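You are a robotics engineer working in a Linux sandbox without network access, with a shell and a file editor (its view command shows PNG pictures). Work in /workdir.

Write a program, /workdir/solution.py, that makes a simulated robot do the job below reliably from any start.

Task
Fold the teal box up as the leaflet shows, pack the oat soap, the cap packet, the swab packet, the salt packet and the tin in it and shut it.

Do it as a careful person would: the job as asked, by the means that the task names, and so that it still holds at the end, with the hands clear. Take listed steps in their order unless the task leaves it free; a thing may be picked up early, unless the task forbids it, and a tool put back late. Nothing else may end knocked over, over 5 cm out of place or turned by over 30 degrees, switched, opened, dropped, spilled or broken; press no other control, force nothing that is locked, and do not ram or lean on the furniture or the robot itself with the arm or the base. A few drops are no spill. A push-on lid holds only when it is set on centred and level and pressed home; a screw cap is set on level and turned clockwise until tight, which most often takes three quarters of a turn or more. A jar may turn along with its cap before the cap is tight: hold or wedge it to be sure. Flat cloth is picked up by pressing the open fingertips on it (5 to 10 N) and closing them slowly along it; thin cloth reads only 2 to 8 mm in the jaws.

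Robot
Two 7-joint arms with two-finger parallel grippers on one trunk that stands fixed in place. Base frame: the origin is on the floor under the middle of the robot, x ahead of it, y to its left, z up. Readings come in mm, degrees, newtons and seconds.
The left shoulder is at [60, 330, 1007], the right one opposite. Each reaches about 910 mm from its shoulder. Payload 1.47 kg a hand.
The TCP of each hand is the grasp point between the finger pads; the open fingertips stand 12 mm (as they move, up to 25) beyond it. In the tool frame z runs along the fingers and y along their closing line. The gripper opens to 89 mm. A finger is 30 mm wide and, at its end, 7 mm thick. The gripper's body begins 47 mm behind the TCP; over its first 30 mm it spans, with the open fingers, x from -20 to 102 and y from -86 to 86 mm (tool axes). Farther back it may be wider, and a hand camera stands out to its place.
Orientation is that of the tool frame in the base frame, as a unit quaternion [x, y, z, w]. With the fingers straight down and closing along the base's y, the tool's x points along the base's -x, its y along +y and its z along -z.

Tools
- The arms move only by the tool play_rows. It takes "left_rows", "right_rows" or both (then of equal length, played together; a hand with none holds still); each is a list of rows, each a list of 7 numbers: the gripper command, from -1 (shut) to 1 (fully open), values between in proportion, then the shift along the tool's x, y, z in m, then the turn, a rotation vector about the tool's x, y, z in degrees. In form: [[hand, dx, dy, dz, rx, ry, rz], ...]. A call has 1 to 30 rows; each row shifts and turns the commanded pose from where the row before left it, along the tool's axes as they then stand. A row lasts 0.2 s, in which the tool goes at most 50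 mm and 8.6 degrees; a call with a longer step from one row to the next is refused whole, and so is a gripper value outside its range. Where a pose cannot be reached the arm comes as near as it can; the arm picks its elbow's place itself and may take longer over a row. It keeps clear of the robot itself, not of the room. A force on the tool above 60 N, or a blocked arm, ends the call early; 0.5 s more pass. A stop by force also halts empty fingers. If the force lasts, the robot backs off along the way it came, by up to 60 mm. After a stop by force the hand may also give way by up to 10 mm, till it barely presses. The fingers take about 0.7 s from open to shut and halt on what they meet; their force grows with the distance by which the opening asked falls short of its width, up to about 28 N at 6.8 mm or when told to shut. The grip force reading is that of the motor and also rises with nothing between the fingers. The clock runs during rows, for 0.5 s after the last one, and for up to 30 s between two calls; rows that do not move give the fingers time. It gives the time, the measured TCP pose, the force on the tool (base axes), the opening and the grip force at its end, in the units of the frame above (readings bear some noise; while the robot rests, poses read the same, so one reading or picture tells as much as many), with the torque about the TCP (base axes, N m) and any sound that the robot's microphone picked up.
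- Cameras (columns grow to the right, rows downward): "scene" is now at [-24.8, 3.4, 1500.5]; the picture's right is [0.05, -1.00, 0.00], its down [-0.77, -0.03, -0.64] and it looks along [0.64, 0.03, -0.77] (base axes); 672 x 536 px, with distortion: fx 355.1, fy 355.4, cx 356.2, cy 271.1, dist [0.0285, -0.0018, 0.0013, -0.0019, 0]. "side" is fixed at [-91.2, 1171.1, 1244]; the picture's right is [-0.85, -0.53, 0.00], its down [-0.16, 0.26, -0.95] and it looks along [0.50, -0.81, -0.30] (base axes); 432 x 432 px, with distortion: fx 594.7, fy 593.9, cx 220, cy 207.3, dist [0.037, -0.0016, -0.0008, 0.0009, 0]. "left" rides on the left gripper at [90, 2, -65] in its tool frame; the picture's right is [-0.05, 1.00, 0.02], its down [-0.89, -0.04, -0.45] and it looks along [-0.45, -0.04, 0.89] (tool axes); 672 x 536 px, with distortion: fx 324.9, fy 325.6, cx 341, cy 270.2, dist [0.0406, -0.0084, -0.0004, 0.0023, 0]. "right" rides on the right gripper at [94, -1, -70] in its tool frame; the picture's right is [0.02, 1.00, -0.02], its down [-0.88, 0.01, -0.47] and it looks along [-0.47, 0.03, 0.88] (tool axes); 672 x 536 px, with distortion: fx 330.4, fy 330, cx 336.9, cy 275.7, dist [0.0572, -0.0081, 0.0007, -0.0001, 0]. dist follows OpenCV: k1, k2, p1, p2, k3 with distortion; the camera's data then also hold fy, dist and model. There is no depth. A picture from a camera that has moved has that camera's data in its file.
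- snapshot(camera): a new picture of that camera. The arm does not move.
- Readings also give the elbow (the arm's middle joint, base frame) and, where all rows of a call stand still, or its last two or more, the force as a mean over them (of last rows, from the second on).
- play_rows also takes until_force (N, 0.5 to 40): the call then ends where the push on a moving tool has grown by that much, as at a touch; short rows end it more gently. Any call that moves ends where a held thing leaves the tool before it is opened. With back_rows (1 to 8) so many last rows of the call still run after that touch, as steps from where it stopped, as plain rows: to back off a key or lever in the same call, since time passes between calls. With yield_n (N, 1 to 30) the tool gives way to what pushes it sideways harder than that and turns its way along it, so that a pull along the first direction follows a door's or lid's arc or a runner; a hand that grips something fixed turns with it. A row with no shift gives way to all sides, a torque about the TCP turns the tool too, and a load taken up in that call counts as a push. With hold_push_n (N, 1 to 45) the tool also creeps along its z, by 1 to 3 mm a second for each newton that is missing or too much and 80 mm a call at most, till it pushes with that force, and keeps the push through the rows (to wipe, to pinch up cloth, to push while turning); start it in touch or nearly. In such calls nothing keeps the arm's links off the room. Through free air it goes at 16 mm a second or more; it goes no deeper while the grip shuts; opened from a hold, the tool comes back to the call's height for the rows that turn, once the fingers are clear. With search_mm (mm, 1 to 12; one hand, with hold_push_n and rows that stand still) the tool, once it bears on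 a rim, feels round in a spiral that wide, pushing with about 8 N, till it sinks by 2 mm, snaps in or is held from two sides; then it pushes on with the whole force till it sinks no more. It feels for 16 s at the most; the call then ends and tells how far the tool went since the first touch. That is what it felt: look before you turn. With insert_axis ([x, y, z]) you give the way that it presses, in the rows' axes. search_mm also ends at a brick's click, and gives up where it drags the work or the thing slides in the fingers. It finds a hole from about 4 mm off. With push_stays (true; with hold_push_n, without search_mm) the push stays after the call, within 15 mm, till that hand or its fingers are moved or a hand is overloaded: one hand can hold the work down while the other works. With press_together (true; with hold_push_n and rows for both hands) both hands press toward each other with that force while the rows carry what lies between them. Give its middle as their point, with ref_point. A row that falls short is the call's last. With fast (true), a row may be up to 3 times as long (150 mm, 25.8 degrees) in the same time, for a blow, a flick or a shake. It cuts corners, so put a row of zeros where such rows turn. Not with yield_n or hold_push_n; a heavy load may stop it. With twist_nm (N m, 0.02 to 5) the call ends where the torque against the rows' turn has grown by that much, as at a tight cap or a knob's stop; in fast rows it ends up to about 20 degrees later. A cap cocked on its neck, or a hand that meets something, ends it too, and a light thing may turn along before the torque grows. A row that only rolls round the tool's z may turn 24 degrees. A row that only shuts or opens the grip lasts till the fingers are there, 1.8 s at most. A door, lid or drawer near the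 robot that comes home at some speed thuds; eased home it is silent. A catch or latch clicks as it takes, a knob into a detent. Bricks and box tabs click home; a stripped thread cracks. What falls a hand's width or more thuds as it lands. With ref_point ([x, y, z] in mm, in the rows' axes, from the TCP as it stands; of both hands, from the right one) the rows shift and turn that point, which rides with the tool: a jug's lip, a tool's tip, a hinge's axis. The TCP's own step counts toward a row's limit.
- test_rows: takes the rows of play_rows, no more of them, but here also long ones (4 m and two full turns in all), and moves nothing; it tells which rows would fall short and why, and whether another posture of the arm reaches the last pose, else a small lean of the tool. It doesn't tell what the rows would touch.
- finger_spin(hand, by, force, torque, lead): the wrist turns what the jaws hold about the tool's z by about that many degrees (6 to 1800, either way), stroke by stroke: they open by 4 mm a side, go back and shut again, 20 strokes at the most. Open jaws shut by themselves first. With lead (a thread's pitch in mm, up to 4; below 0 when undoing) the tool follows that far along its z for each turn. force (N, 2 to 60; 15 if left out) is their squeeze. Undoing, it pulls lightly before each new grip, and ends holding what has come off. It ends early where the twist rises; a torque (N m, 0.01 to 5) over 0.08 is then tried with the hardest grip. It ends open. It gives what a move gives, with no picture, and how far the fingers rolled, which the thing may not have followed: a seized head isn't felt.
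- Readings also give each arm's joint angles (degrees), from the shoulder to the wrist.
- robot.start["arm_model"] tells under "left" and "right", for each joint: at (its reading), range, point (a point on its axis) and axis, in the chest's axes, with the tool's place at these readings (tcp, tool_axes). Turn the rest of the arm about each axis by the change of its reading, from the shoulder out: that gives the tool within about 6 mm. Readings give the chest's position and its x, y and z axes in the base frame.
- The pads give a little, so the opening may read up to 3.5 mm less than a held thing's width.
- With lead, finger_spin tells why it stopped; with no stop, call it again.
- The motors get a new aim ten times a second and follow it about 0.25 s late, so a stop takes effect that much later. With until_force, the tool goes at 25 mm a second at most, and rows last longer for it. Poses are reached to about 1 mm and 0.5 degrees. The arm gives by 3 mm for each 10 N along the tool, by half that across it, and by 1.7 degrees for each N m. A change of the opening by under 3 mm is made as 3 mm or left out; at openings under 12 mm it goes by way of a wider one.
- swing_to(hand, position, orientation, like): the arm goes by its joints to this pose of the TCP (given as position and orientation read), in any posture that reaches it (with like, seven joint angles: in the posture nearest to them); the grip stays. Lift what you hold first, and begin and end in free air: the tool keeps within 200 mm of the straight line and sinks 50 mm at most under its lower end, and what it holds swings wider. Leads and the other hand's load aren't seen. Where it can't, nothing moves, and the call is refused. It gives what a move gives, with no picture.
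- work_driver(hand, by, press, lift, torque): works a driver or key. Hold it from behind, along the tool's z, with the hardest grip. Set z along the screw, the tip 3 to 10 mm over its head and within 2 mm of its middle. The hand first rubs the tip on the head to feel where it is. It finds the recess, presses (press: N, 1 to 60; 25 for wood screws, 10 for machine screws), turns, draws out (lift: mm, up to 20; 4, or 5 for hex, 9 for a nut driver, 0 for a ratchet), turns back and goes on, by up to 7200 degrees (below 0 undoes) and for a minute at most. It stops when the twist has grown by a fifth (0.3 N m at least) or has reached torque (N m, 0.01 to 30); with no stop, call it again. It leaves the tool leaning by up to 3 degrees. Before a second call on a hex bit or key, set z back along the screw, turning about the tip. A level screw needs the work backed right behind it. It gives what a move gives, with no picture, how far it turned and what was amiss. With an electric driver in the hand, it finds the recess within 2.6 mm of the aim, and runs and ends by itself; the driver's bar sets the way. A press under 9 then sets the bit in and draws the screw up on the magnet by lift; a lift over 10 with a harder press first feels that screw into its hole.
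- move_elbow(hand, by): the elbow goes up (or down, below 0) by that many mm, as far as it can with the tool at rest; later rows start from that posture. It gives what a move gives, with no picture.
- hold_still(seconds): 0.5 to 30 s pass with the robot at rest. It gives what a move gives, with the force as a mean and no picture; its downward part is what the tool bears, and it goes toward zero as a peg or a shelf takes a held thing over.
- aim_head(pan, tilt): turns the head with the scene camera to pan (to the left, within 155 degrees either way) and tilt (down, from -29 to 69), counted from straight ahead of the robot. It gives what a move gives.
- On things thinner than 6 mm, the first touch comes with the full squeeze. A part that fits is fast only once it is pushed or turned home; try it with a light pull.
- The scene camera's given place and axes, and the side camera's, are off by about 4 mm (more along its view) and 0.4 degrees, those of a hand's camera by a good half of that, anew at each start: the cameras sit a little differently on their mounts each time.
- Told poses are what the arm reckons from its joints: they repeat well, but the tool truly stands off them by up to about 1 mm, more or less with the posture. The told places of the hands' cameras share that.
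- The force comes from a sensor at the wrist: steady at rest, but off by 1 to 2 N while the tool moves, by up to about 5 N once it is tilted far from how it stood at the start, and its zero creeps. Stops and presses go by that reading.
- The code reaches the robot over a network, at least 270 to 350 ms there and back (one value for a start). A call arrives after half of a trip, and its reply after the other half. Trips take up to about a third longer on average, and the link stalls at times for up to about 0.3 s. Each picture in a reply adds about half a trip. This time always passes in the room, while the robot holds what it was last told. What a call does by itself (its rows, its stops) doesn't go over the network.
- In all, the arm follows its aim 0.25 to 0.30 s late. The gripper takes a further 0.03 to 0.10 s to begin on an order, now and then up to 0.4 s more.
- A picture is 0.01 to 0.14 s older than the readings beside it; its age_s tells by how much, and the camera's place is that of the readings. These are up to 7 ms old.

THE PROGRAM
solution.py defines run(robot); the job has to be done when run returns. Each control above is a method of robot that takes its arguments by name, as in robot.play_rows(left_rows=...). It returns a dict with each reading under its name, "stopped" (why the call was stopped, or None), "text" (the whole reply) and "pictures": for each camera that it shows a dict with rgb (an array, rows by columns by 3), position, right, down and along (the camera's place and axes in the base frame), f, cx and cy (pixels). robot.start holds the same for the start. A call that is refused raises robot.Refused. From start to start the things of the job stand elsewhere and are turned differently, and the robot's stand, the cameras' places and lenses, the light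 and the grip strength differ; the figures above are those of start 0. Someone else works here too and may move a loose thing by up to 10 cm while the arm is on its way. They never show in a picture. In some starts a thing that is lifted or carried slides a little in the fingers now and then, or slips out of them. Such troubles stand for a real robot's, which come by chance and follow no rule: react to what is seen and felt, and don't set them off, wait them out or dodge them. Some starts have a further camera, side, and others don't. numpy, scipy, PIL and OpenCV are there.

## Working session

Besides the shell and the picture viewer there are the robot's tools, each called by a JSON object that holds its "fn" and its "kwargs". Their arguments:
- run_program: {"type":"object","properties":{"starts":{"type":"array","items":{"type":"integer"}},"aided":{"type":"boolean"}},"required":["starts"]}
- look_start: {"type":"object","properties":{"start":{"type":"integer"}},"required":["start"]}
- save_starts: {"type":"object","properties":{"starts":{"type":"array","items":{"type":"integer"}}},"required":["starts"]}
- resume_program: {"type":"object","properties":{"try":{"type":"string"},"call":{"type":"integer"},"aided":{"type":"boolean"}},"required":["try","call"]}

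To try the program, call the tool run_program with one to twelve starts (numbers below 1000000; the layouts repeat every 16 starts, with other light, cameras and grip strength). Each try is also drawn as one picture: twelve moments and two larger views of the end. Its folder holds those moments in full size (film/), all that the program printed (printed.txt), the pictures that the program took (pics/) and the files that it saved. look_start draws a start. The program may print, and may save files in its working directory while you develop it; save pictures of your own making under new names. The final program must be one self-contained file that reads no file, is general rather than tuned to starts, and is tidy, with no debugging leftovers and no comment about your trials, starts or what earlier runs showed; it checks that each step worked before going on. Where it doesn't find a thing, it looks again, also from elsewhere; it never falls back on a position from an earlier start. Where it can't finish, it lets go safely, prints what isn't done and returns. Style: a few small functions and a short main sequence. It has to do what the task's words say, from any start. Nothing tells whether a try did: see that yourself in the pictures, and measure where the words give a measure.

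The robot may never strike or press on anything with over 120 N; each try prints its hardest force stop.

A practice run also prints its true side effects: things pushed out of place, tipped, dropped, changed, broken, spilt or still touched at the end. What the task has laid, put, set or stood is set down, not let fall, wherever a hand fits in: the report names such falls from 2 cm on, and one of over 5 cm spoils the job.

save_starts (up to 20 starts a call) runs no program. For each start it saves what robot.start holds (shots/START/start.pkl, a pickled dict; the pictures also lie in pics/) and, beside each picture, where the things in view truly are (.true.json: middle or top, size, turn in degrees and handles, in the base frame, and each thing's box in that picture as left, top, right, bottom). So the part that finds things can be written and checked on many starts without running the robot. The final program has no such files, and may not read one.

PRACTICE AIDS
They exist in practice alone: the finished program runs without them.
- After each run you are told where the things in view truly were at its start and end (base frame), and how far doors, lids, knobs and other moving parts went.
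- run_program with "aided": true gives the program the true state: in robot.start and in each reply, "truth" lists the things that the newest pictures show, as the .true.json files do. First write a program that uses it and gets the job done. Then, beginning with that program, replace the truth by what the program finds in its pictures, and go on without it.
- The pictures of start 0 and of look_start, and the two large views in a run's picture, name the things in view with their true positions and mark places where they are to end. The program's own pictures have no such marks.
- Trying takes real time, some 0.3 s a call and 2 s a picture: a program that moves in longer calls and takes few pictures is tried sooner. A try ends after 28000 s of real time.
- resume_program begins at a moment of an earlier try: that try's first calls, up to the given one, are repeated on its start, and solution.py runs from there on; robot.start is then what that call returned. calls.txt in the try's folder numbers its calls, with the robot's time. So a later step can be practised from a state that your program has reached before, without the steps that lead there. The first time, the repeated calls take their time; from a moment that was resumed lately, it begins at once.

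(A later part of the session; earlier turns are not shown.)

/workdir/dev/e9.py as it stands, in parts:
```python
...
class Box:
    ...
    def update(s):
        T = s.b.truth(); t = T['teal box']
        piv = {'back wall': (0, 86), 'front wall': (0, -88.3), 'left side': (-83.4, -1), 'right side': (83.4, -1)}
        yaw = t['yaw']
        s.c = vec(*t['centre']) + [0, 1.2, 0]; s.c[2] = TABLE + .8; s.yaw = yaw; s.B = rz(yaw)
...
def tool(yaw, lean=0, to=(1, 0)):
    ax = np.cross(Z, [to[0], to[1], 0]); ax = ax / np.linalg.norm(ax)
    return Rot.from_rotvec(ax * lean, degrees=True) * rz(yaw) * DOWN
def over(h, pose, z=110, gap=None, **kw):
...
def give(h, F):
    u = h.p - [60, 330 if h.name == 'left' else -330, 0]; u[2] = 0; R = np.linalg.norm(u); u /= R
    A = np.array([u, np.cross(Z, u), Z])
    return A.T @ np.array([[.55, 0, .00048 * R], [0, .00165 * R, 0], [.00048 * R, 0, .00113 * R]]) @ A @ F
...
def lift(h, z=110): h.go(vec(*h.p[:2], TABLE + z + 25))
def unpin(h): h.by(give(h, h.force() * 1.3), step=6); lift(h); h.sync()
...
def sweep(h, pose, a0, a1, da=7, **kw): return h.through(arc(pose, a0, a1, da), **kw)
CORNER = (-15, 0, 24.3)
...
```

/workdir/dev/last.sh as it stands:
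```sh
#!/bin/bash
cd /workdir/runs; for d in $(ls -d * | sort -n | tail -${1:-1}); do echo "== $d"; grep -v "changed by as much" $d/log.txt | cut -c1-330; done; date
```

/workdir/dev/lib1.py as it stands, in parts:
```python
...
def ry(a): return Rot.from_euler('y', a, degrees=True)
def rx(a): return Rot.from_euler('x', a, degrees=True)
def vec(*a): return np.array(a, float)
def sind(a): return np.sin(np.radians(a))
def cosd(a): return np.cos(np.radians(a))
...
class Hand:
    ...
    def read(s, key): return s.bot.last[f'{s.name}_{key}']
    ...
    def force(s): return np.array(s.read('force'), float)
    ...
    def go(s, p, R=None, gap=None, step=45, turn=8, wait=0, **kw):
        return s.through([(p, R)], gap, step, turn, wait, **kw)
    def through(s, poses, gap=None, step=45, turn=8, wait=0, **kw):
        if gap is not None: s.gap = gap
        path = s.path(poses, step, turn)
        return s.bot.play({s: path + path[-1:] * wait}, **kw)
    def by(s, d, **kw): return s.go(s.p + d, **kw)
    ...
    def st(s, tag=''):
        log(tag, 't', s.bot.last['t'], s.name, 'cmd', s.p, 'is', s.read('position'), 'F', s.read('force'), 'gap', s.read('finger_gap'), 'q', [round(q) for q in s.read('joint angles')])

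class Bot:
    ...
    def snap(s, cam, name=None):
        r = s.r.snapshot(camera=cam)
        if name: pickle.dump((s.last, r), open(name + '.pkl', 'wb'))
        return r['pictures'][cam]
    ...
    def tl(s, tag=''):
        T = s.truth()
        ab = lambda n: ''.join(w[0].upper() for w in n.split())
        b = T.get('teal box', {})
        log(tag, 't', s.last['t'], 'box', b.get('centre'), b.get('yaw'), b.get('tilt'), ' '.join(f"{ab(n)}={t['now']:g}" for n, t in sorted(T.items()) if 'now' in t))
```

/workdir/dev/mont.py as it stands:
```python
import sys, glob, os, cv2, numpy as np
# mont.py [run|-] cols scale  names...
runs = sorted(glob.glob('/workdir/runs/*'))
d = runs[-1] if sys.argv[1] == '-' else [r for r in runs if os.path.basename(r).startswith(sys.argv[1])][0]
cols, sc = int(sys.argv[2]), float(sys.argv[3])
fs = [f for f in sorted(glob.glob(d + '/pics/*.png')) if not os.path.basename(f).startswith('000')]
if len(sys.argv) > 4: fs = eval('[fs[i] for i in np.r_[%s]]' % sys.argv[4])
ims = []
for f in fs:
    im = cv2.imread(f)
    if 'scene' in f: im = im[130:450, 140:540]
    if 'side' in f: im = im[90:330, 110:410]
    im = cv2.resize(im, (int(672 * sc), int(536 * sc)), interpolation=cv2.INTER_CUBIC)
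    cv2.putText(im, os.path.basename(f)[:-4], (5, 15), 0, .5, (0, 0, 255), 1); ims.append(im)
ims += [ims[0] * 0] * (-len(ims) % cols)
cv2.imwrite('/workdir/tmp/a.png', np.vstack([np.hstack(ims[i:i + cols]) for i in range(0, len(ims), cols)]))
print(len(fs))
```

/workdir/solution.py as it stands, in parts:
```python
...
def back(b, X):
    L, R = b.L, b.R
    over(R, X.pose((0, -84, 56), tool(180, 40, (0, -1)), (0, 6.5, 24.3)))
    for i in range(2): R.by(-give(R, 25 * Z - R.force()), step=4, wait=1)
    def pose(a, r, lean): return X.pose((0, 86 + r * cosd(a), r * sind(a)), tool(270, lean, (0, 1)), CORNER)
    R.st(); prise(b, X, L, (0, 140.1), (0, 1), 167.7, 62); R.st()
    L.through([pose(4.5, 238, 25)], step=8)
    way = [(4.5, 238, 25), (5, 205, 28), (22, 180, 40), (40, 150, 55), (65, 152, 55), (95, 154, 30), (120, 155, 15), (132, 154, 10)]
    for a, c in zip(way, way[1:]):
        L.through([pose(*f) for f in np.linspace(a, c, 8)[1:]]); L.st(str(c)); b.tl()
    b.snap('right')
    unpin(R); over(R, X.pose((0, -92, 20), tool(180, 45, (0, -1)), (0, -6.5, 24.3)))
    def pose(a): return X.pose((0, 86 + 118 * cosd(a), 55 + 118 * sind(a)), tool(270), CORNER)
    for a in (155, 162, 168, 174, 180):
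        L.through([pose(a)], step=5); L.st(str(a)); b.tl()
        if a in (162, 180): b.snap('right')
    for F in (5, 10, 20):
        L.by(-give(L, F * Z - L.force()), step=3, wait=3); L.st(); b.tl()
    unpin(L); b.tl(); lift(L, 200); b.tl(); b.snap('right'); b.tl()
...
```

View /workdir/start0/pics/000_scene.png

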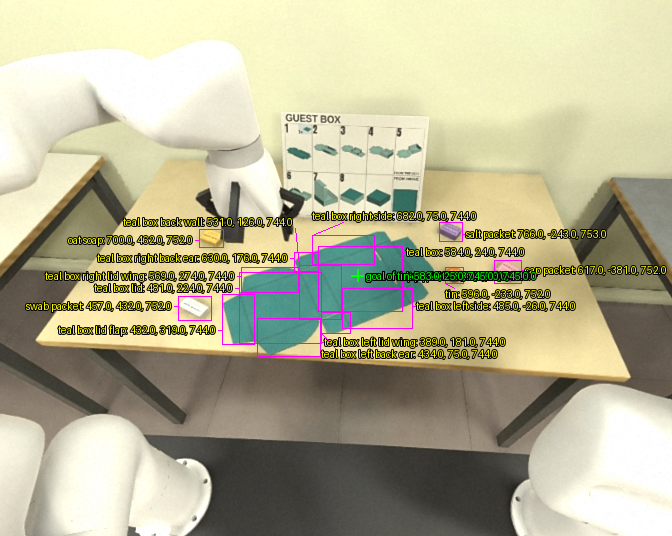

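```bash
cd /workdir && cat > dev/x2.py <<'EOF'
def back(b, X):
    L, R = b.L, b.R
    over(R, X.pose((0, -85, 56), tool(180, 40, (0, -1)), (0, 6.5, 24.3)))
    for i in range(2): R.by(-give(R, 15 * Z - R.force()), step=4, wait=1)
    R.st(); X.update()
    def grip(a, up=0):
        return X.pose(vec(0, 86, 0) + rx(a).apply([-78.5, 129, 18 + up]), rx(a) * ry(6) * tool(270, 20, (0, 1)))
    over(L, grip(0), gap=36); L.st(); b.tl()
    L.go(L.p, gap=0); L.st('shut'); b.tl()
    for a in (20, 40, 55):
        sweep(L, grip, a - 20 + 5 * (a == 55), a, 5); L.st(str(a)); b.tl()
    L.go(L.p, wait=5)
    L.go(L.p, gap=36); b.tl('open')
    L.through([grip(55, 50)]); b.tl()
    def pose(a, r, lean): return X.pose((0, 86 + r * cosd(a), r * sind(a)), tool(270, lean, (0, 1)), CORNER)
    L.through([pose(55, 250, 0), pose(30, 255, 28), pose(10, 245, 28)], gap=0); b.tl()
    way = [(10, 245, 28), (8, 205, 28), (25, 185, 40), (50, 170, 50), (75, 160, 40), (97, 160, 20)]
    for a, c in zip(way, way[1:]):
        L.through([pose(*f) for f in np.linspace(a, c, 8)[1:]]); L.st(str(c)); b.tl()
    L.go(L.p, wait=15); b.tl(); b.snap('scene')
    L.through([pose(70, 170, 40), pose(45, 190, 45), pose(35, 245, 35)], step=15); b.tl('rest'); b.snap('scene')
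def shut(b, X):
    L, R = b.L, b.R
    def pose(a, r, lean): return X.pose((0, 86 + r * cosd(a), r * sind(a)), tool(270, lean, (0, 1)), CORNER)
    L.through([pose(35, 190, 45), pose(50, 170, 50), pose(75, 160, 40), pose(90, 160, 25)], step=15); b.tl()
    def pose(a): return X.pose((0, 86 + (106 + (a - 90) / 10) * cosd(a), 55 + (106 + (a - 90) / 10) * sind(a)), tool(270, np.interp(a, [90, 130], [25, 0]), (0, 1)), CORNER)
    a0 = 90
    for a in (110, 130, 145, 155, 160, 164, 168):
        sweep(L, pose, a0, a, 4); a0 = a; L.st(str(a)); b.tl()
    b.snap('right'); b.snap('scene')
    R.by(give(R, R.force() * 1.3), step=6); R.by(X.B.apply([0, -60, 30]), step=10); b.tl()
    for a in (174, 178, 180):
        sweep(L, pose, a0, a, 3); a0 = a; L.st(str(a)); b.tl()
    for F in (5, 10, 20):
        L.by(-give(L, F * Z - L.force()), step=3, wait=3); L.st(); b.tl()
    b.snap('right')
    unpin(L); b.tl(); lift(L, 200); b.tl(); b.snap('right'); b.snap('scene'); b.last = b.r.hold_still(seconds=5); b.tl()
STAGES = (back, shut)
EOF
cat dev/lib1.py dev/e9.py dev/x2.py > solution.py
```

```text
(no output)
```

{"fn": "resume_program", "kwargs": {"try": "047", "call": 189, "aided": true}}

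```text
refused: try: one of 038_start12, 039_start12, 040_start12, 041_start12, 042_start12, 043_start12, 044_start12, 045_start12, 046_start12, 047_start12, 048_start12, 049_start12
```

```bash
cd /workdir && dev/last.sh | sed 's/ q .*//' && python3 dev/mont.py - 3 0.7
```

```text
== 049_start12
 t 487.4 right cmd [ 482.2 -213.5  809.9] is [486.8, -212.9, 821.1] F [1.0, 1.7, 22.8] gap 0.0
  engage [-0.6  0.  -1.4] [-0.3  3.2  5.3]
  engage [-0.6 -0.1 -1.4] [ 0.  10.4  6.2]
70 t 497.4 left cmd [486.8 111.6 915.8] is [486.7, 112.6, 918.0] F [-1.3, 3.0, 4.5] gap 0.0
 t 497.4 box [487.0, -122.0, 747.0] 0.0 0 BW=-0 IW=84.8 LBE=88.4 LLW=97.5 LS=89.7 L=61.7 LF=97 RLW=96.2 WT=94.8
let go t 501.7 box [487.0, -122.0, 747.0] 0.0 0 BW=-0 IW=83.8 LBE=88.4 LLW=97.5 LS=89.8 L=17.2 LF=96.4 RLW=96.1 WT=95.9
 t 501.7 right cmd [ 482.2 -213.5  809.9] is [486.7, -215.1, 820.9] F [0.2, -1.1, 22.6] gap 0.0
(5, 205, 28) t 506.6 left cmd [488.  197.1 779.3] is [487.1, 198.8, 779.8] F [0.1, 0.3, -0.2] gap 0.0
 t 506.6 box [487.0, -122.0, 747.0] 0.0 0 BW=-0 IW=83.7 LBE=88.4 LLW=97.5 LS=89.8 L=17.2 LF=96.4 RLW=96.1 WT=96
(22, 180, 40) t 509.1 left cmd [488.  162.2 823.4] is [486.4, 163.3, 823.9] F [0.3, 0.3, -0.6] gap 0.0
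 t 509.1 box [487.0, -122.0, 747.0] 0.0 0 BW=0.8 IW=83.7 LBE=88.4 LLW=97.5 LS=89.8 L=33.5 LF=96.4 RLW=96.1 WT=96.1
(40, 150, 55) t 512.1 left cmd [488.  111.6 845.1] is [487.5, 111.8, 845.8] F [0.3, 0.7, -0.4] gap 0.0
 t 512.1 box [487.0, -122.0, 747.0] 0.0 0 BW=7.2 IW=83.8 LBE=88.4 LLW=97.5 LS=89.8 L=47.8 LF=96.4 RLW=96.1 WT=96
(65, 152, 55) t 514.4 left cmd [488.   60.9 886.4] is [486.9, 61.5, 887.5] F [0.4, 0.7, -0.9] gap 0.0
 t 514.4 box [487.0, -122.0, 748.0] 0.0 1 BW=15.7 IW=84.5 LBE=88.4 LLW=97.4 LS=89.8 L=66.2 LF=96.4 RLW=96.1 WT=96
(95, 154, 30) t 516.7 left cmd [488.  -20.1 914. ] is [487.2, -19.3, 914.5] F [0.1, 1.0, 0.0] gap 0.0
 t 516.7 box [487.0, -122.0, 747.0] 0.0 0 BW=27.5 IW=83.9 LBE=132.1 LLW=100.9 LS=89.8 L=86.6 LF=96.4 RLW=100.5 WT=95.9
(120, 155, 15) t 519.0 left cmd [488.  -88.5 900.8] is [486.8, -88.2, 901.7] F [0.6, 0.3, -0.1] gap 0.0
 t 519.0 box [487.0, -123.0, 747.0] 0.0 0 BW=38.6 IW=83.5 LBE=158.7 LLW=108.2 LS=89.8 L=100.4 LF=96.3 RLW=107.1 WT=95.8
(132, 154, 10) t 521.3 left cmd [ 488.  -115.9  882.8] is [486.4, -115.3, 884.0] F [0.3, 0.2, 0.5] gap 0.0
 t 521.3 box [487.0, -123.0, 747.0] 0.0 0 BW=35.9 IW=83.5 LBE=165.9 LLW=107.9 LS=89.8 L=113.8 LF=96.3 RLW=106.7 WT=95.8
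155 t 528.6 left cmd [ 488.  -123.7  876.2] is [487.4, -123.3, 877.0] F [0.0, -0.2, 0.2] gap 0.0
 t 528.6 box [487.0, -122.0, 747.0] 0.0 0 FW=89.5 IW=83.6 LLW=106.7 LS=89.8 L=122.3 LF=96.3 RFE=89.6 RLW=105.5 RS=89.8 WT=95.6
162 t 530.1 left cmd [ 488.  -129.   862.8] is [487.5, -129.2, 864.7] F [-0.1, -0.5, 2.0] gap 0.0
 t 530.1 box [487.0, -118.0, 747.0] 0.0 0 FW=89.5 IW=83.6 LLW=107.2 LS=89.7 L=123.4 LF=96.3 RFE=89.6 RLW=107.1 RS=89.7 WT=95.6
168 t 532.0 left cmd [ 488.  -132.2  850.8] is [487.5, -133.7, 856.7] F [-2.2, -0.7, 8.3] gap 0.0
 t 532.0 box [487.0, -117.0, 747.0] 0.0 0 FW=89.5 IW=83.6 LLW=114.1 LS=89.5 L=124.4 LF=96.3 RBE=172 RLW=114 RS=89.5 WT=95.6
174 t 533.5 left cmd [ 488.  -134.2  838.6] is [487.5, -136.8, 851.3] F [-5.1, 1.0, 17.3] gap 0.0
 t 533.5 box [487.0, -117.0, 747.0] 0.0 0 FW=89.5 IW=92.5 LLW=117.2 LS=88.7 L=124.9 LF=96.2 RBE=172 RLW=117.2 RS=88.7 WT=86.7
180 t 535.0 left cmd [ 488.  -134.8  826.3] is [488.0, -138.8, 847.9] F [-8.8, 3.9, 29.2] gap 0.0
 t 535.0 box [488.0, -118.0, 747.0] 0.0 0 FW=89.6 IW=101.9 LLW=120 LS=88.2 L=124.9 LF=96.2 RBE=172 RLW=119.9 RS=88.2 WT=77.2
 t 538.1 left cmd [ 486.7 -139.3  840.9] is [486.1, -139.2, 841.4] F [-0.1, -0.2, 0.3] gap 0.0
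 t 538.1 box [486.0, -104.0, 747.0] 0.0 0 FW=87 IW=61.7 LLW=117.8 LS=84.7 L=124.7 LF=114 RFE=89.2 RLW=117.7 RS=84.7 WT=45
 t 540.2 left cmd [ 484.6 -137.3  834. ] is [484.1, -137.0, 834.3] F [-0.3, 0.1, 0.2] gap 0.0
 t 540.2 box [484.0, -98.0, 747.0] 0.0 0 FW=87.2 IW=67.8 LLW=116.6 LS=85.2 L=124.6 LF=116.4 RFE=89.3 RLW=116.5 RS=85.2 WT=45.4
 t 542.9 left cmd [ 480.4 -132.9  819.8] is [481.8, -136.8, 828.9] F [2.5, -3.0, 8.5] gap 0.0
 t 542.9 box [482.0, -96.0, 747.0] 1.0 0 FW=88.1 IW=78.1 LLW=116.7 LS=84.5 L=125.1 LF=117.3 RFE=89.3 RLW=116.4 RS=84.5 WT=39.3
 t 545.5 box [482.0, -96.0, 747.0] 1.0 0 FW=88.2 IW=80.5 LLW=117 LS=84.4 L=124.9 LF=117.3 RFE=89.3 RLW=116.7 RS=84.4 WT=37
 t 546.9 box [482.0, -96.0, 747.0] 1.0 0 FW=88.2 IW=80.5 LLW=117 LS=84.4 L=124.9 LF=117.3 RFE=89.3 RLW=116.7 RS=84.4 WT=37
 t 546.9 box [482.0, -96.0, 747.0] 1.0 0 FW=88.2 IW=80.5 LLW=117 LS=84.4 L=124.9 LF=117.3 RFE=89.3 RLW=116.7 RS=84.4 WT=37
=== done back 546.9
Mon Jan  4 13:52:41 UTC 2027
4
```

View /workdir/tmp/a.png

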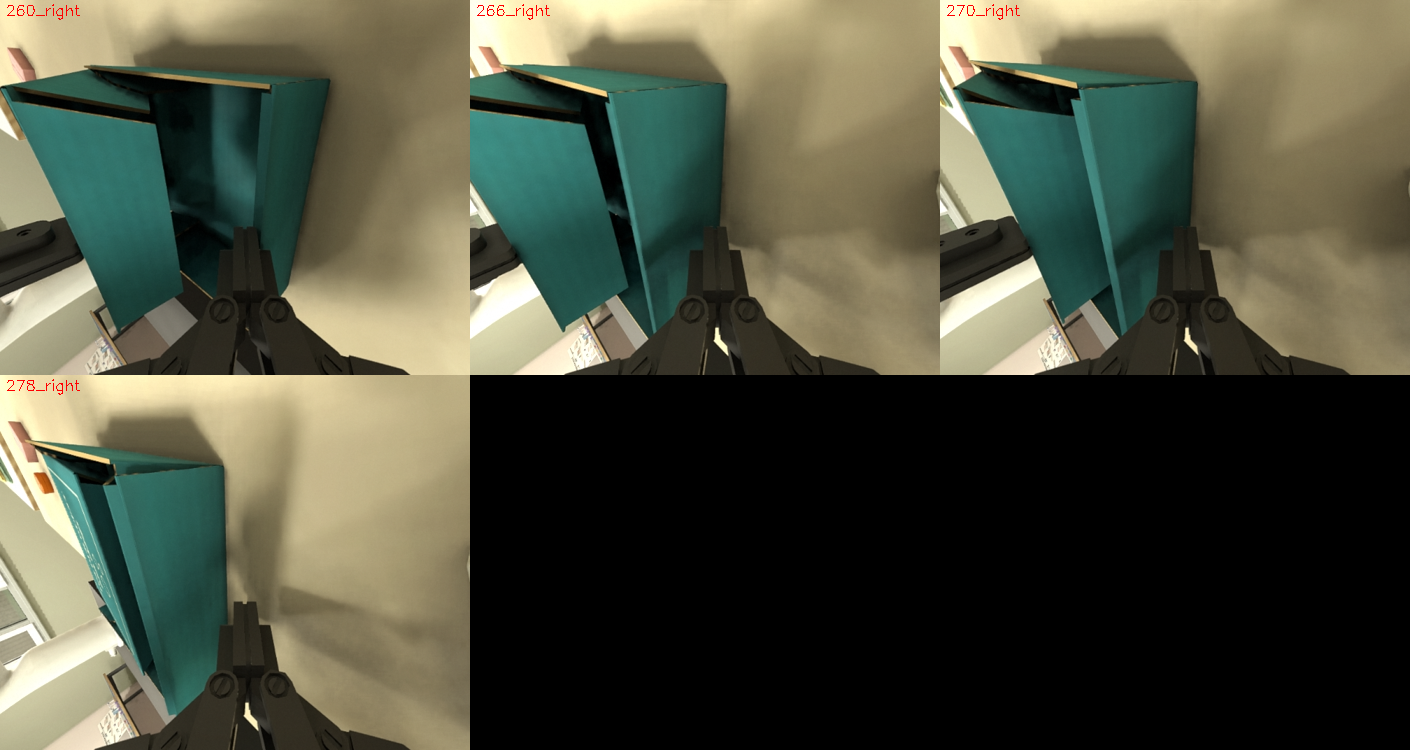

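{"fn": "resume_program", "kwargs": {"try": "047_start12", "call": 189, "aided": true}}

```text
start 12: the program ran to its end; ended at 571 s after 46 calls; force stops 0; side effects: none; picture: runs/050_start12/film.png
truly, at the start (base frame, mm): teal box middle [436.0, -2.0, 747.0], turned 2.0 degrees; oat soap middle [665.0, -271.0, 756.0], turned 60.0 degrees; teal box inside top [436.0, -1.0, 748.0], turned 2.0 degrees; cap packet middle [547.0, 392.0, 755.0], turned 48.0 degrees; swab packet middle [532.0, -316.0, 755.0], turned 29.0 degrees; salt packet middle [751.0, -38.0, 755.0], turned 144.0 degrees; tin middle [474.0, 375.0, 755.0], turned 161.0 degrees; teal box inner wall middle [440.0, -175.0, 747.0], turned to -0.0 degrees (shut 90.0, open 0.0); teal box right front ear middle [549.0, -113.0, 747.0], turned to -0.0 degrees (shut 90.0, open 0.0); teal box wall top middle [440.0, -146.0, 747.0], turned to -0.0 degrees (shut 90.0, open 0.0); teal box front wall middle [439.0, -116.0, 747.0], turned to -0.0 degrees (shut 90.0, open 0.0); teal box lid middle [430.0, 222.0, 747.0], turned to 0.0 degrees (shut 90.0, open 0.0); teal box back wall middle [433.0, 112.0, 747.0], turned to -0.0 degrees (shut 90.0, open 0.0); teal box left lid wing middle [328.0, 224.0, 747.0], turned to 0.0 degrees (shut 90.0, open 0.0); teal box right lid wing middle [531.0, 229.0, 747.0], turned to 0.0 degrees (shut 90.0, open 0.0); teal box right side middle [546.0, 1.0, 747.0], turned to -0.0 degrees (shut 90.0, open 0.0)
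truly, at the end (base frame, mm): teal box middle [488.0, -119.0, 747.0], turned 0.0 degrees; oat soap middle [665.0, -271.0, 756.0], turned 60.0 degrees; teal box inside top [488.0, -118.0, 748.0], turned 0.0 degrees; cap packet middle [547.0, 392.0, 755.0], turned 48.0 degrees; swab packet middle [532.0, -316.0, 755.0], turned 29.0 degrees; salt packet middle [751.0, -38.0, 755.0], turned 144.0 degrees; tin middle [474.0, 375.0, 755.0], turned 161.0 degrees; teal box wall top middle [488.0, -205.0, 801.0], turned to 90.9 degrees (shut 90.0, open 0.0); teal box front wall middle [488.0, -207.0, 774.0], turned to 89.5 degrees (shut 90.0, open 0.0); teal box inner wall middle [488.0, -202.0, 774.0], turned to 88.3 degrees (shut 90.0, open 0.0); teal box left side middle [404.0, -120.0, 774.0], turned to 89.3 degrees (shut 90.0, open 0.0); teal box right side middle [571.0, -119.0, 774.0], turned to 89.3 degrees (shut 90.0, open 0.0); teal box left back ear middle [432.0, -34.0, 774.0], turned to 88.4 degrees (shut 90.0, open 0.0); teal box right back ear middle [542.0, -34.0, 774.0], turned to 89.2 degrees (shut 90.0, open 0.0); teal box back wall middle [487.0, -5.0, 749.0], turned to 5.2 degrees (shut 90.0, open 0.0); teal box left lid wing middle [408.0, 107.0, 777.0], turned to 95.2 degrees (shut 90.0, open 0.0)
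truly, parts that move: teal box inner wall turns from 90 (shut) to 0 (open) degrees: -0 at the start, -0 to 88.4 on the way, 88.3 at the end; teal box right front ear turns from 90 (shut) to 0 (open) degrees: -0 at the start, -0 to 89.6 on the way, 89.6 at the end; teal box wall top turns from 90 (shut) to 0 (open) degrees: -0 at the start, -0 to 90.9 on the way, 90.9 at the end; teal box front wall turns from 90 (shut) to 0 (open) degrees: -0 at the start, -0 to 90.4 on the way, 89.5 at the end; teal box lid turns from 90 (shut) to 0 (open) degrees: 0 at the start, -3.6 to 7.9 on the way, -2.2 at the end; teal box back wall turns from 90 (shut) to 0 (open) degrees: -0 at the start, -0.2 to 52.6 on the way, 5.2 at the end; teal box left lid wing turns from 90 (shut) to 0 (open) degrees: 0 at the start, 0 to 97.5 on the way, 95.2 at the end; teal box right lid wing turns from 90 (shut) to 0 (open) degrees: 0 at the start, 0 to 96.2 on the way, 96.1 at the end
```

```bash
cd /workdir && dev/last.sh | sed 's/ q .*//' && python3 dev/mont.py - 3 0.7
```

```text
== 050_start12
 t 487.2 right cmd [ 484.2 -215.1  815.1] is [486.7, -214.5, 821.8] F [-1.3, 0.9, 14.0] gap 0.0
 t 490.1 left cmd [411.9 105.5 787.7] is [411.3, 105.2, 788.7] F [0.4, -0.3, -0.1] gap 36.0
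 t 490.1 box [488.0, -119.0, 747.0] 0.0 0 BW=-0.2 FW=89.5 IW=88.4 LBE=88.4 LLW=97.5 LS=89.3 L=0.1 LF=96.2 RLW=96.2 RS=89.3 WT=90.8
shut t 491.6 left cmd [411.9 105.5 787.7] is [411.5, 105.1, 787.9] F [1.0, -1.0, -0.1] gap 2.0
 t 491.6 box [488.0, -119.0, 747.0] 0.0 0 BW=-0.2 FW=89.5 IW=88.4 LBE=88.4 LLW=95.8 LS=89.3 L=-0 LF=96.2 RLW=96.2 RS=89.3 WT=90.8
20 t 493.7 left cmd [411.9  83.3 832.2] is [411.3, 84.9, 832.6] F [-0.9, 2.7, -0.2] gap 2.0
 t 493.7 box [488.0, -119.0, 751.0] 0.0 3 BW=9.6 FW=90.4 IW=88.4 LBE=88.4 LLW=96.1 LS=89.3 L=7.9 LF=96.2 RLW=96.2 RS=89.3 WT=90.8
40 t 495.8 left cmd [411.9  47.2 866.4] is [411.2, 47.8, 867.1] F [-0.1, 2.3, 0.2] gap 2.0
 t 495.8 box [488.0, -119.0, 748.0] 0.0 1 BW=36.5 FW=89.5 IW=88.4 LBE=88.4 LLW=95.7 LS=89.3 L=2.7 LF=96.2 RLW=96.2 RS=89.3 WT=90.8
55 t 497.6 left cmd [411.9  13.6 882.8] is [411.2, 13.9, 883.1] F [0.3, 1.4, 0.1] gap 2.0
 t 497.6 box [488.0, -119.0, 747.0] 0.0 0 BW=52.6 FW=89.5 IW=88.4 LBE=88.4 LLW=95.6 LS=89.3 L=2.2 LF=96.2 RLW=96.2 RS=89.3 WT=90.8
open t 501.2 box [488.0, -120.0, 747.0] 0.0 0 BW=4.8 FW=89.5 IW=88.4 LBE=88.4 LLW=95.2 LS=89.3 L=-3.6 RBE=89.2 RLW=96.1 RS=89.3 WT=90.9
 t 502.4 box [488.0, -120.0, 747.0] 0.0 0 BW=4.8 FW=89.5 IW=88.4 LBE=88.4 LLW=95.2 LS=89.3 L=-3.6 RBE=89.2 RLW=96.1 RS=89.3 WT=90.9
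 t 505.5 box [488.0, -120.0, 747.0] 0.0 0 FW=89.5 IW=88.4 LBE=88.4 LLW=95.2 LS=89.3 L=-3.6 LF=95.8 RBE=89.2 RLW=96.1 RS=89.3 WT=90.9
(8, 205, 28) t 507.8 left cmd [488.  195.9 789.9] is [488.1, 196.1, 790.9] F [0.0, 0.8, 0.0] gap 0.0
 t 507.8 box [488.0, -120.0, 747.0] 0.0 0 FW=89.5 IW=88.4 LBE=88.4 LLW=95.2 LS=89.3 L=-3.1 LF=129.4 RBE=89.2 RLW=96.1 RS=89.3 WT=90.9
(25, 185, 40) t 510.9 left cmd [488.  163.  834.2] is [487.5, 162.8, 834.7] F [0.3, 0.0, -0.4] gap 0.0
 t 510.9 box [488.0, -120.0, 747.0] 0.0 0 BW=5.2 FW=89.5 IW=88.3 LBE=88.4 LLW=95.2 LS=89.3 L=-2.2 LF=96.2 RLW=96.1 RS=89.3 WT=90.9
(50, 170, 50) t 513.2 left cmd [488.  105.7 881.4] is [486.5, 105.2, 881.7] F [0.4, 0.2, -0.4] gap 0.0
 t 513.2 box [488.0, -120.0, 747.0] 0.0 0 BW=5.2 FW=89.5 IW=88.3 LBE=88.4 LLW=95.2 LS=89.3 L=-2.2 LF=96.2 RLW=96.1 RS=89.3 WT=90.9
(75, 160, 40) t 515.5 left cmd [488.   36.7 910.5] is [486.7, 36.6, 911.0] F [0.2, 0.0, -0.2] gap 0.0
 t 515.5 box [488.0, -120.0, 747.0] 0.0 0 BW=5.2 FW=89.5 IW=88.3 LBE=88.4 LLW=95.2 LS=89.3 L=-2.2 RBE=89.2 RLW=96.1 RS=89.3 WT=90.9
(97, 160, 20) t 517.7 left cmd [488.  -28.9 923.5] is [487.4, -29.3, 923.8] F [0.0, -0.1, -0.1] gap 0.0
 t 517.7 box [488.0, -120.0, 747.0] 0.0 0 BW=5.2 FW=89.5 IW=88.3 LBE=88.4 LLW=95.2 LS=89.3 L=-2.2 RBE=89.2 RLW=96.1 RS=89.3 WT=90.9
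 t 521.8 box [488.0, -120.0, 747.0] 0.0 0 BW=5.2 FW=89.5 IW=88.3 LBE=88.4 LLW=95.2 LS=89.3 L=-2.2 RBE=89.2 RLW=96.1 RS=89.3 WT=90.9
rest t 526.5 box [488.0, -120.0, 747.0] 0.0 0 FW=89.5 IW=88.3 LLW=95.2 LS=89.3 L=-2.2 LF=96.2 RLW=96.1 RS=89.3 WT=90.9
=== done back 526.5
 t 531.3 box [488.0, -120.0, 747.0] 0.0 0 BW=5.2 FW=89.5 IW=88.3 LBE=88.4 LS=89.3 RBE=89.2 RLW=96.1 RS=89.3 WT=90.9
110 t 533.6 left cmd [488.  -48.8 924. ] is [487.6, -48.7, 923.6] F [0.2, -0.1, -0.2] gap 0.0
 t 533.6 box [488.0, -120.0, 747.0] 0.0 0 BW=5.2 FW=89.5 IW=88.3 LBE=88.4 LS=89.3 L=-2.2 RBE=89.2 RS=89.3 WT=90.9
130 t 536.1 left cmd [488.  -87.5 910.6] is [486.8, -87.1, 910.3] F [0.1, -0.4, -0.1] gap 0.0
 t 536.1 box [488.0, -120.0, 747.0] 0.0 0 BW=5.2 FW=89.5 IW=88.3 LBE=88.4 LS=89.3 L=-2.2 RBE=89.2 RS=89.3 WT=90.9
145 t 538.0 left cmd [ 488.  -108.1  890.3] is [486.8, -107.6, 890.6] F [-0.1, -0.2, -0.1] gap 0.0
 t 538.0 box [488.0, -120.0, 747.0] 0.0 0 BW=5.2 FW=89.5 IW=88.3 LBE=88.4 LS=89.3 L=-2.2 RBE=89.2 RS=89.3 WT=90.9
155 t 539.6 left cmd [ 488.  -118.8  873.8] is [486.3, -118.6, 874.0] F [0.0, -0.2, -0.3] gap 0.0
 t 539.6 box [488.0, -120.0, 747.0] 0.0 0 BW=5.2 FW=89.5 IW=88.3 LBE=88.4 LS=89.3 L=-2.2 RBE=89.2 RS=89.3 WT=90.9
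160 t 541.3 left cmd [ 488.  -123.   864.9] is [486.0, -123.2, 864.6] F [-0.2, -0.5, -0.3] gap 0.0
 t 541.3 box [488.0, -120.0, 747.0] 0.0 0 BW=5.2 FW=89.5 IW=88.3 LBE=88.4 LS=89.3 L=-2.2 RBE=89.2 RS=89.3 WT=90.9
164 t 542.7 left cmd [ 488.  -125.8  857.6] is [487.1, -125.8, 857.8] F [-0.2, -0.2, 0.0] gap 0.0
 t 542.7 box [488.0, -120.0, 747.0] 0.0 0 BW=5.2 FW=89.5 IW=88.3 LBE=88.4 LS=89.3 L=-2.2 RBE=89.2 RS=89.3 WT=90.9
168 t 544.2 left cmd [ 488.  -128.1  850. ] is [486.4, -127.6, 849.8] F [0.0, -0.2, -0.1] gap 0.0
 t 544.2 box [488.0, -120.0, 747.0] 0.0 0 BW=5.2 FW=89.5 IW=88.3 LBE=88.4 LS=89.3 L=-2.2 RBE=89.2 RS=89.3 WT=90.9
 t 548.8 box [488.0, -119.0, 747.0] 0.0 0 BW=5.2 FW=89.5 IW=88.3 LBE=88.4 LS=89.3 RBE=89.2 RFE=89.6 RS=89.3 WT=90.9
174 t 550.5 left cmd [ 488.  -130.6  838.3] is [486.4, -130.6, 838.2] F [0.1, -0.4, 0.0] gap 0.0
 t 550.5 box [488.0, -119.0, 747.0] 0.0 0 BW=5.2 FW=89.5 IW=88.3 LBE=88.4 LS=89.3 RBE=89.2 RFE=89.6 RS=89.3 WT=90.9
178 t 552.1 left cmd [ 488.  -131.5  830.3] is [486.8, -131.4, 829.8] F [-0.1, -0.3, -0.1] gap 0.0
 t 552.1 box [488.0, -119.0, 747.0] 0.0 0 BW=5.2 FW=89.5 IW=88.3 LBE=88.4 LS=89.3 RBE=89.2 RFE=89.6 RS=89.3 WT=90.9
180 t 553.4 left cmd [ 488.  -131.8  826.3] is [486.7, -131.4, 825.7] F [0.0, -0.2, 0.0] gap 0.0
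 t 553.4 box [488.0, -119.0, 747.0] 0.0 0 BW=5.2 FW=89.5 IW=88.3 LBE=88.4 LS=89.3 RBE=89.2 RFE=89.6 RS=89.3 WT=90.9
 t 555.2 left cmd [ 486.9 -130.8  822.8] is [485.6, -130.7, 823.0] F [0.1, -0.4, -0.2] gap 0.0
 t 555.2 box [488.0, -119.0, 747.0] 0.0 0 BW=5.2 FW=89.5 IW=88.3 LBE=88.4 LS=89.3 RBE=89.2 RFE=89.6 RS=89.3 WT=90.9
 t 557.3 left cmd [ 484.8 -128.9  815.7] is [483.6, -128.2, 815.3] F [0.1, -0.6, -0.2] gap 0.0
 t 557.3 box [488.0, -119.0, 747.0] 0.0 0 BW=5.2 FW=89.5 IW=88.3 LBE=88.4 LS=89.3 RBE=89.2 RFE=89.6 RS=89.3 WT=90.9
 t 560.0 left cmd [ 480.6 -124.9  801.5] is [479.7, -124.1, 800.8] F [0.0, -0.3, -0.4] gap 0.0
 t 560.0 box [488.0, -119.0, 747.0] 0.0 0 BW=5.2 FW=89.5 IW=88.3 LBE=88.4 LS=89.3 RBE=89.2 RFE=89.6 RS=89.3 WT=90.9
 t 562.9 box [488.0, -119.0, 747.0] 0.0 0 BW=5.2 FW=89.5 IW=88.3 LBE=88.4 LS=89.3 L=-2.2 RBE=89.2 RS=89.3 WT=90.9
 t 564.3 box [488.0, -119.0, 747.0] 0.0 0 BW=5.2 FW=89.5 IW=88.3 LBE=88.4 LLW=95.2 LS=89.3 RBE=89.2 RS=89.3 WT=90.9
 t 571.1 box [488.0, -119.0, 747.0] 0.0 0 BW=5.2 FW=89.5 IW=88.3 LBE=88.4 LLW=95.2 LS=89.3 RBE=89.2 RS=89.3 WT=90.9
=== done shut 571.1
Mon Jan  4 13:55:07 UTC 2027
7
```

View /workdir/tmp/a.png

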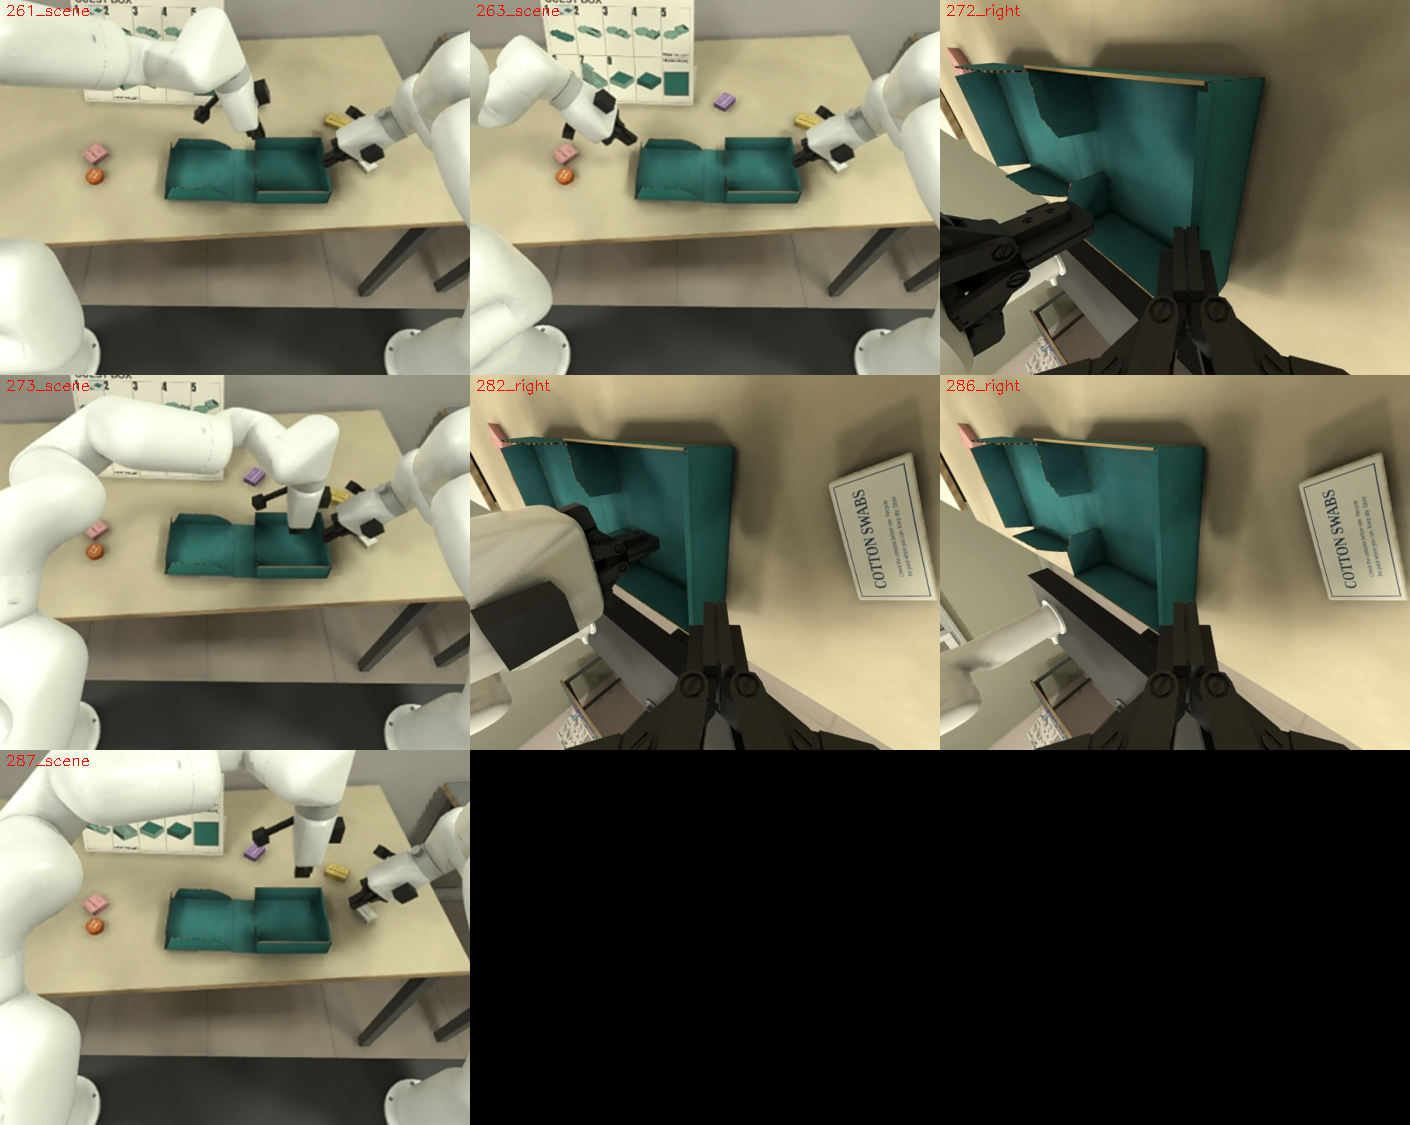

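```bash
cd /workdir && python3 - <<'EOF'
s=open('dev/x2.py').read()
old=s[s.index("    for a in (20, 40, 55):"):s.index("    def pose(a, r, lean)")]
new='''    for a0, a in ((0, 20), (20, 50), (50, 70)):
        sweep(L, grip, a0, a, 5); L.st(str(a)); b.tl()
    L.go(L.p, wait=10); b.snap('scene')
    sweep(L, grip, 70, 27, 5); b.tl()
    L.go(L.p, gap=36); b.tl('open')
    L.through([grip(27, 50)]); b.tl()
'''
s=s.replace(old,new).replace("pose(55, 250, 0), pose(30, 255, 28), pose(10, 245, 28)","pose(48, 250, 10), pose(30, 255, 28), pose(8, 245, 28)").replace("[(10, 245, 28), (8, 205, 28)","[(8, 245, 28), (6, 205, 28)").replace("tool(270, 20, (0, 1)))","tool(270, 24, (0, 1)))").replace("tool(180, 40, (0, -1))","tool(180, 45, (0, -1))").replace("15 * Z","20 * Z")
open('dev/x2.py','w').write(s)
EOF
cat dev/lib1.py dev/e9.py dev/x2.py > solution.py
```

```text
(no output)
```

{"fn": "resume_program", "kwargs": {"try": "047_start12", "call": 189, "aided": true}}

```text
start 12: the program ran to its end; ended at 577 s after 48 calls; force stops 0; side effects: none; picture: runs/051_start12/film.png
truly, at the start (base frame, mm): teal box middle [436.0, -2.0, 747.0], turned 2.0 degrees; oat soap middle [665.0, -271.0, 756.0], turned 60.0 degrees; teal box inside top [436.0, -1.0, 748.0], turned 2.0 degrees; cap packet middle [547.0, 392.0, 755.0], turned 48.0 degrees; swab packet middle [532.0, -316.0, 755.0], turned 29.0 degrees; salt packet middle [751.0, -38.0, 755.0], turned 144.0 degrees; tin middle [474.0, 375.0, 755.0], turned 161.0 degrees; teal box inner wall middle [440.0, -175.0, 747.0], turned to -0.0 degrees (shut 90.0, open 0.0); teal box right front ear middle [549.0, -113.0, 747.0], turned to -0.0 degrees (shut 90.0, open 0.0); teal box wall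 top middle [440.0, -146.0, 747.0], turned to -0.0 degrees (shut 90.0, open 0.0); teal box front wall middle [439.0, -116.0, 747.0], turned to -0.0 degrees (shut 90.0, open 0.0); teal box lid middle [430.0, 222.0, 747.0], turned to 0.0 degrees (shut 90.0, open 0.0); teal box back wall middle [433.0, 112.0, 747.0], turned to -0.0 degrees (shut 90.0, open 0.0); teal box left lid wing middle [328.0, 224.0, 747.0], turned to 0.0 degrees (shut 90.0, open 0.0); teal box right lid wing middle [531.0, 229.0, 747.0], turned to 0.0 degrees (shut 90.0, open 0.0); teal box right side middle [546.0, 1.0, 747.0], turned to -0.0 degrees (shut 90.0, open 0.0)
truly, at the end (base frame, mm): teal box middle [495.0, -214.0, 747.0], turned 5.0 degrees; oat soap middle [665.0, -271.0, 756.0], turned 60.0 degrees; teal box inside top [495.0, -213.0, 748.0], turned 5.0 degrees; cap packet middle [547.0, 392.0, 755.0], turned 48.0 degrees; swab packet middle [530.0, -325.0, 755.0], turned 19.0 degrees; salt packet middle [751.0, -38.0, 755.0], turned 144.0 degrees; tin middle [474.0, 375.0, 755.0], turned 161.0 degrees; teal box wall top middle [502.0, -299.0, 801.0], turned to 91.3 degrees (shut 90.0, open 0.0); teal box inner wall middle [502.0, -296.0, 774.0], turned to 88.0 degrees (shut 90.0, open 0.0); teal box front wall middle [502.0, -301.0, 774.0], turned to 89.5 degrees (shut 90.0, open 0.0); teal box right front ear middle [557.0, -294.0, 774.0], turned to 89.6 degrees (shut 90.0, open 0.0); teal box left side middle [412.0, -221.0, 774.0], turned to 89.4 degrees (shut 90.0, open 0.0); teal box right side middle [578.0, -207.0, 774.0], turned to 89.4 degrees (shut 90.0, open 0.0); teal box left back ear middle [433.0, -134.0, 774.0], turned to 88.9 degrees (shut 90.0, open 0.0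); teal box right back ear middle [543.0, -125.0, 774.0], turned to 89.6 degrees (shut 90.0, open 0.0); teal box back wall middle [486.0, -104.0, 760.0], turned to 30.5 degrees (shut 90.0, open 0.0)
truly, parts that move: teal box inner wall turns from 90 (shut) to 0 (open) degrees: -0 at the start, -0 to 88.4 on the way, 88 at the end; teal box right front ear turns from 90 (shut) to 0 (open) degrees: -0 at the start, -0 to 89.6 on the way, 89.6 at the end; teal box wall top turns from 90 (shut) to 0 (open) degrees: -0 at the start, -0 to 91.3 on the way, 91.3 at the end; teal box front wall turns from 90 (shut) to 0 (open) degrees: -0 at the start, -0 to 90.4 on the way, 89.5 at the end; teal box lid turns from 90 (shut) to 0 (open) degrees: 0 at the start, -40 to 9.8 on the way, -40 at the end; teal box back wall turns from 90 (shut) to 0 (open) degrees: -0 at the start, -0.5 to 90.4 on the way, 30.5 at the end; teal box left lid wing turns from 90 (shut) to 0 (open) degrees: 0 at the start, 0 to 97.5 on the way, 95.7 at the end; teal box right lid wing turns from 90 (shut) to 0 (open) degrees: 0 at the start, 0 to 96.2 on the way, 96.1 at the end
```

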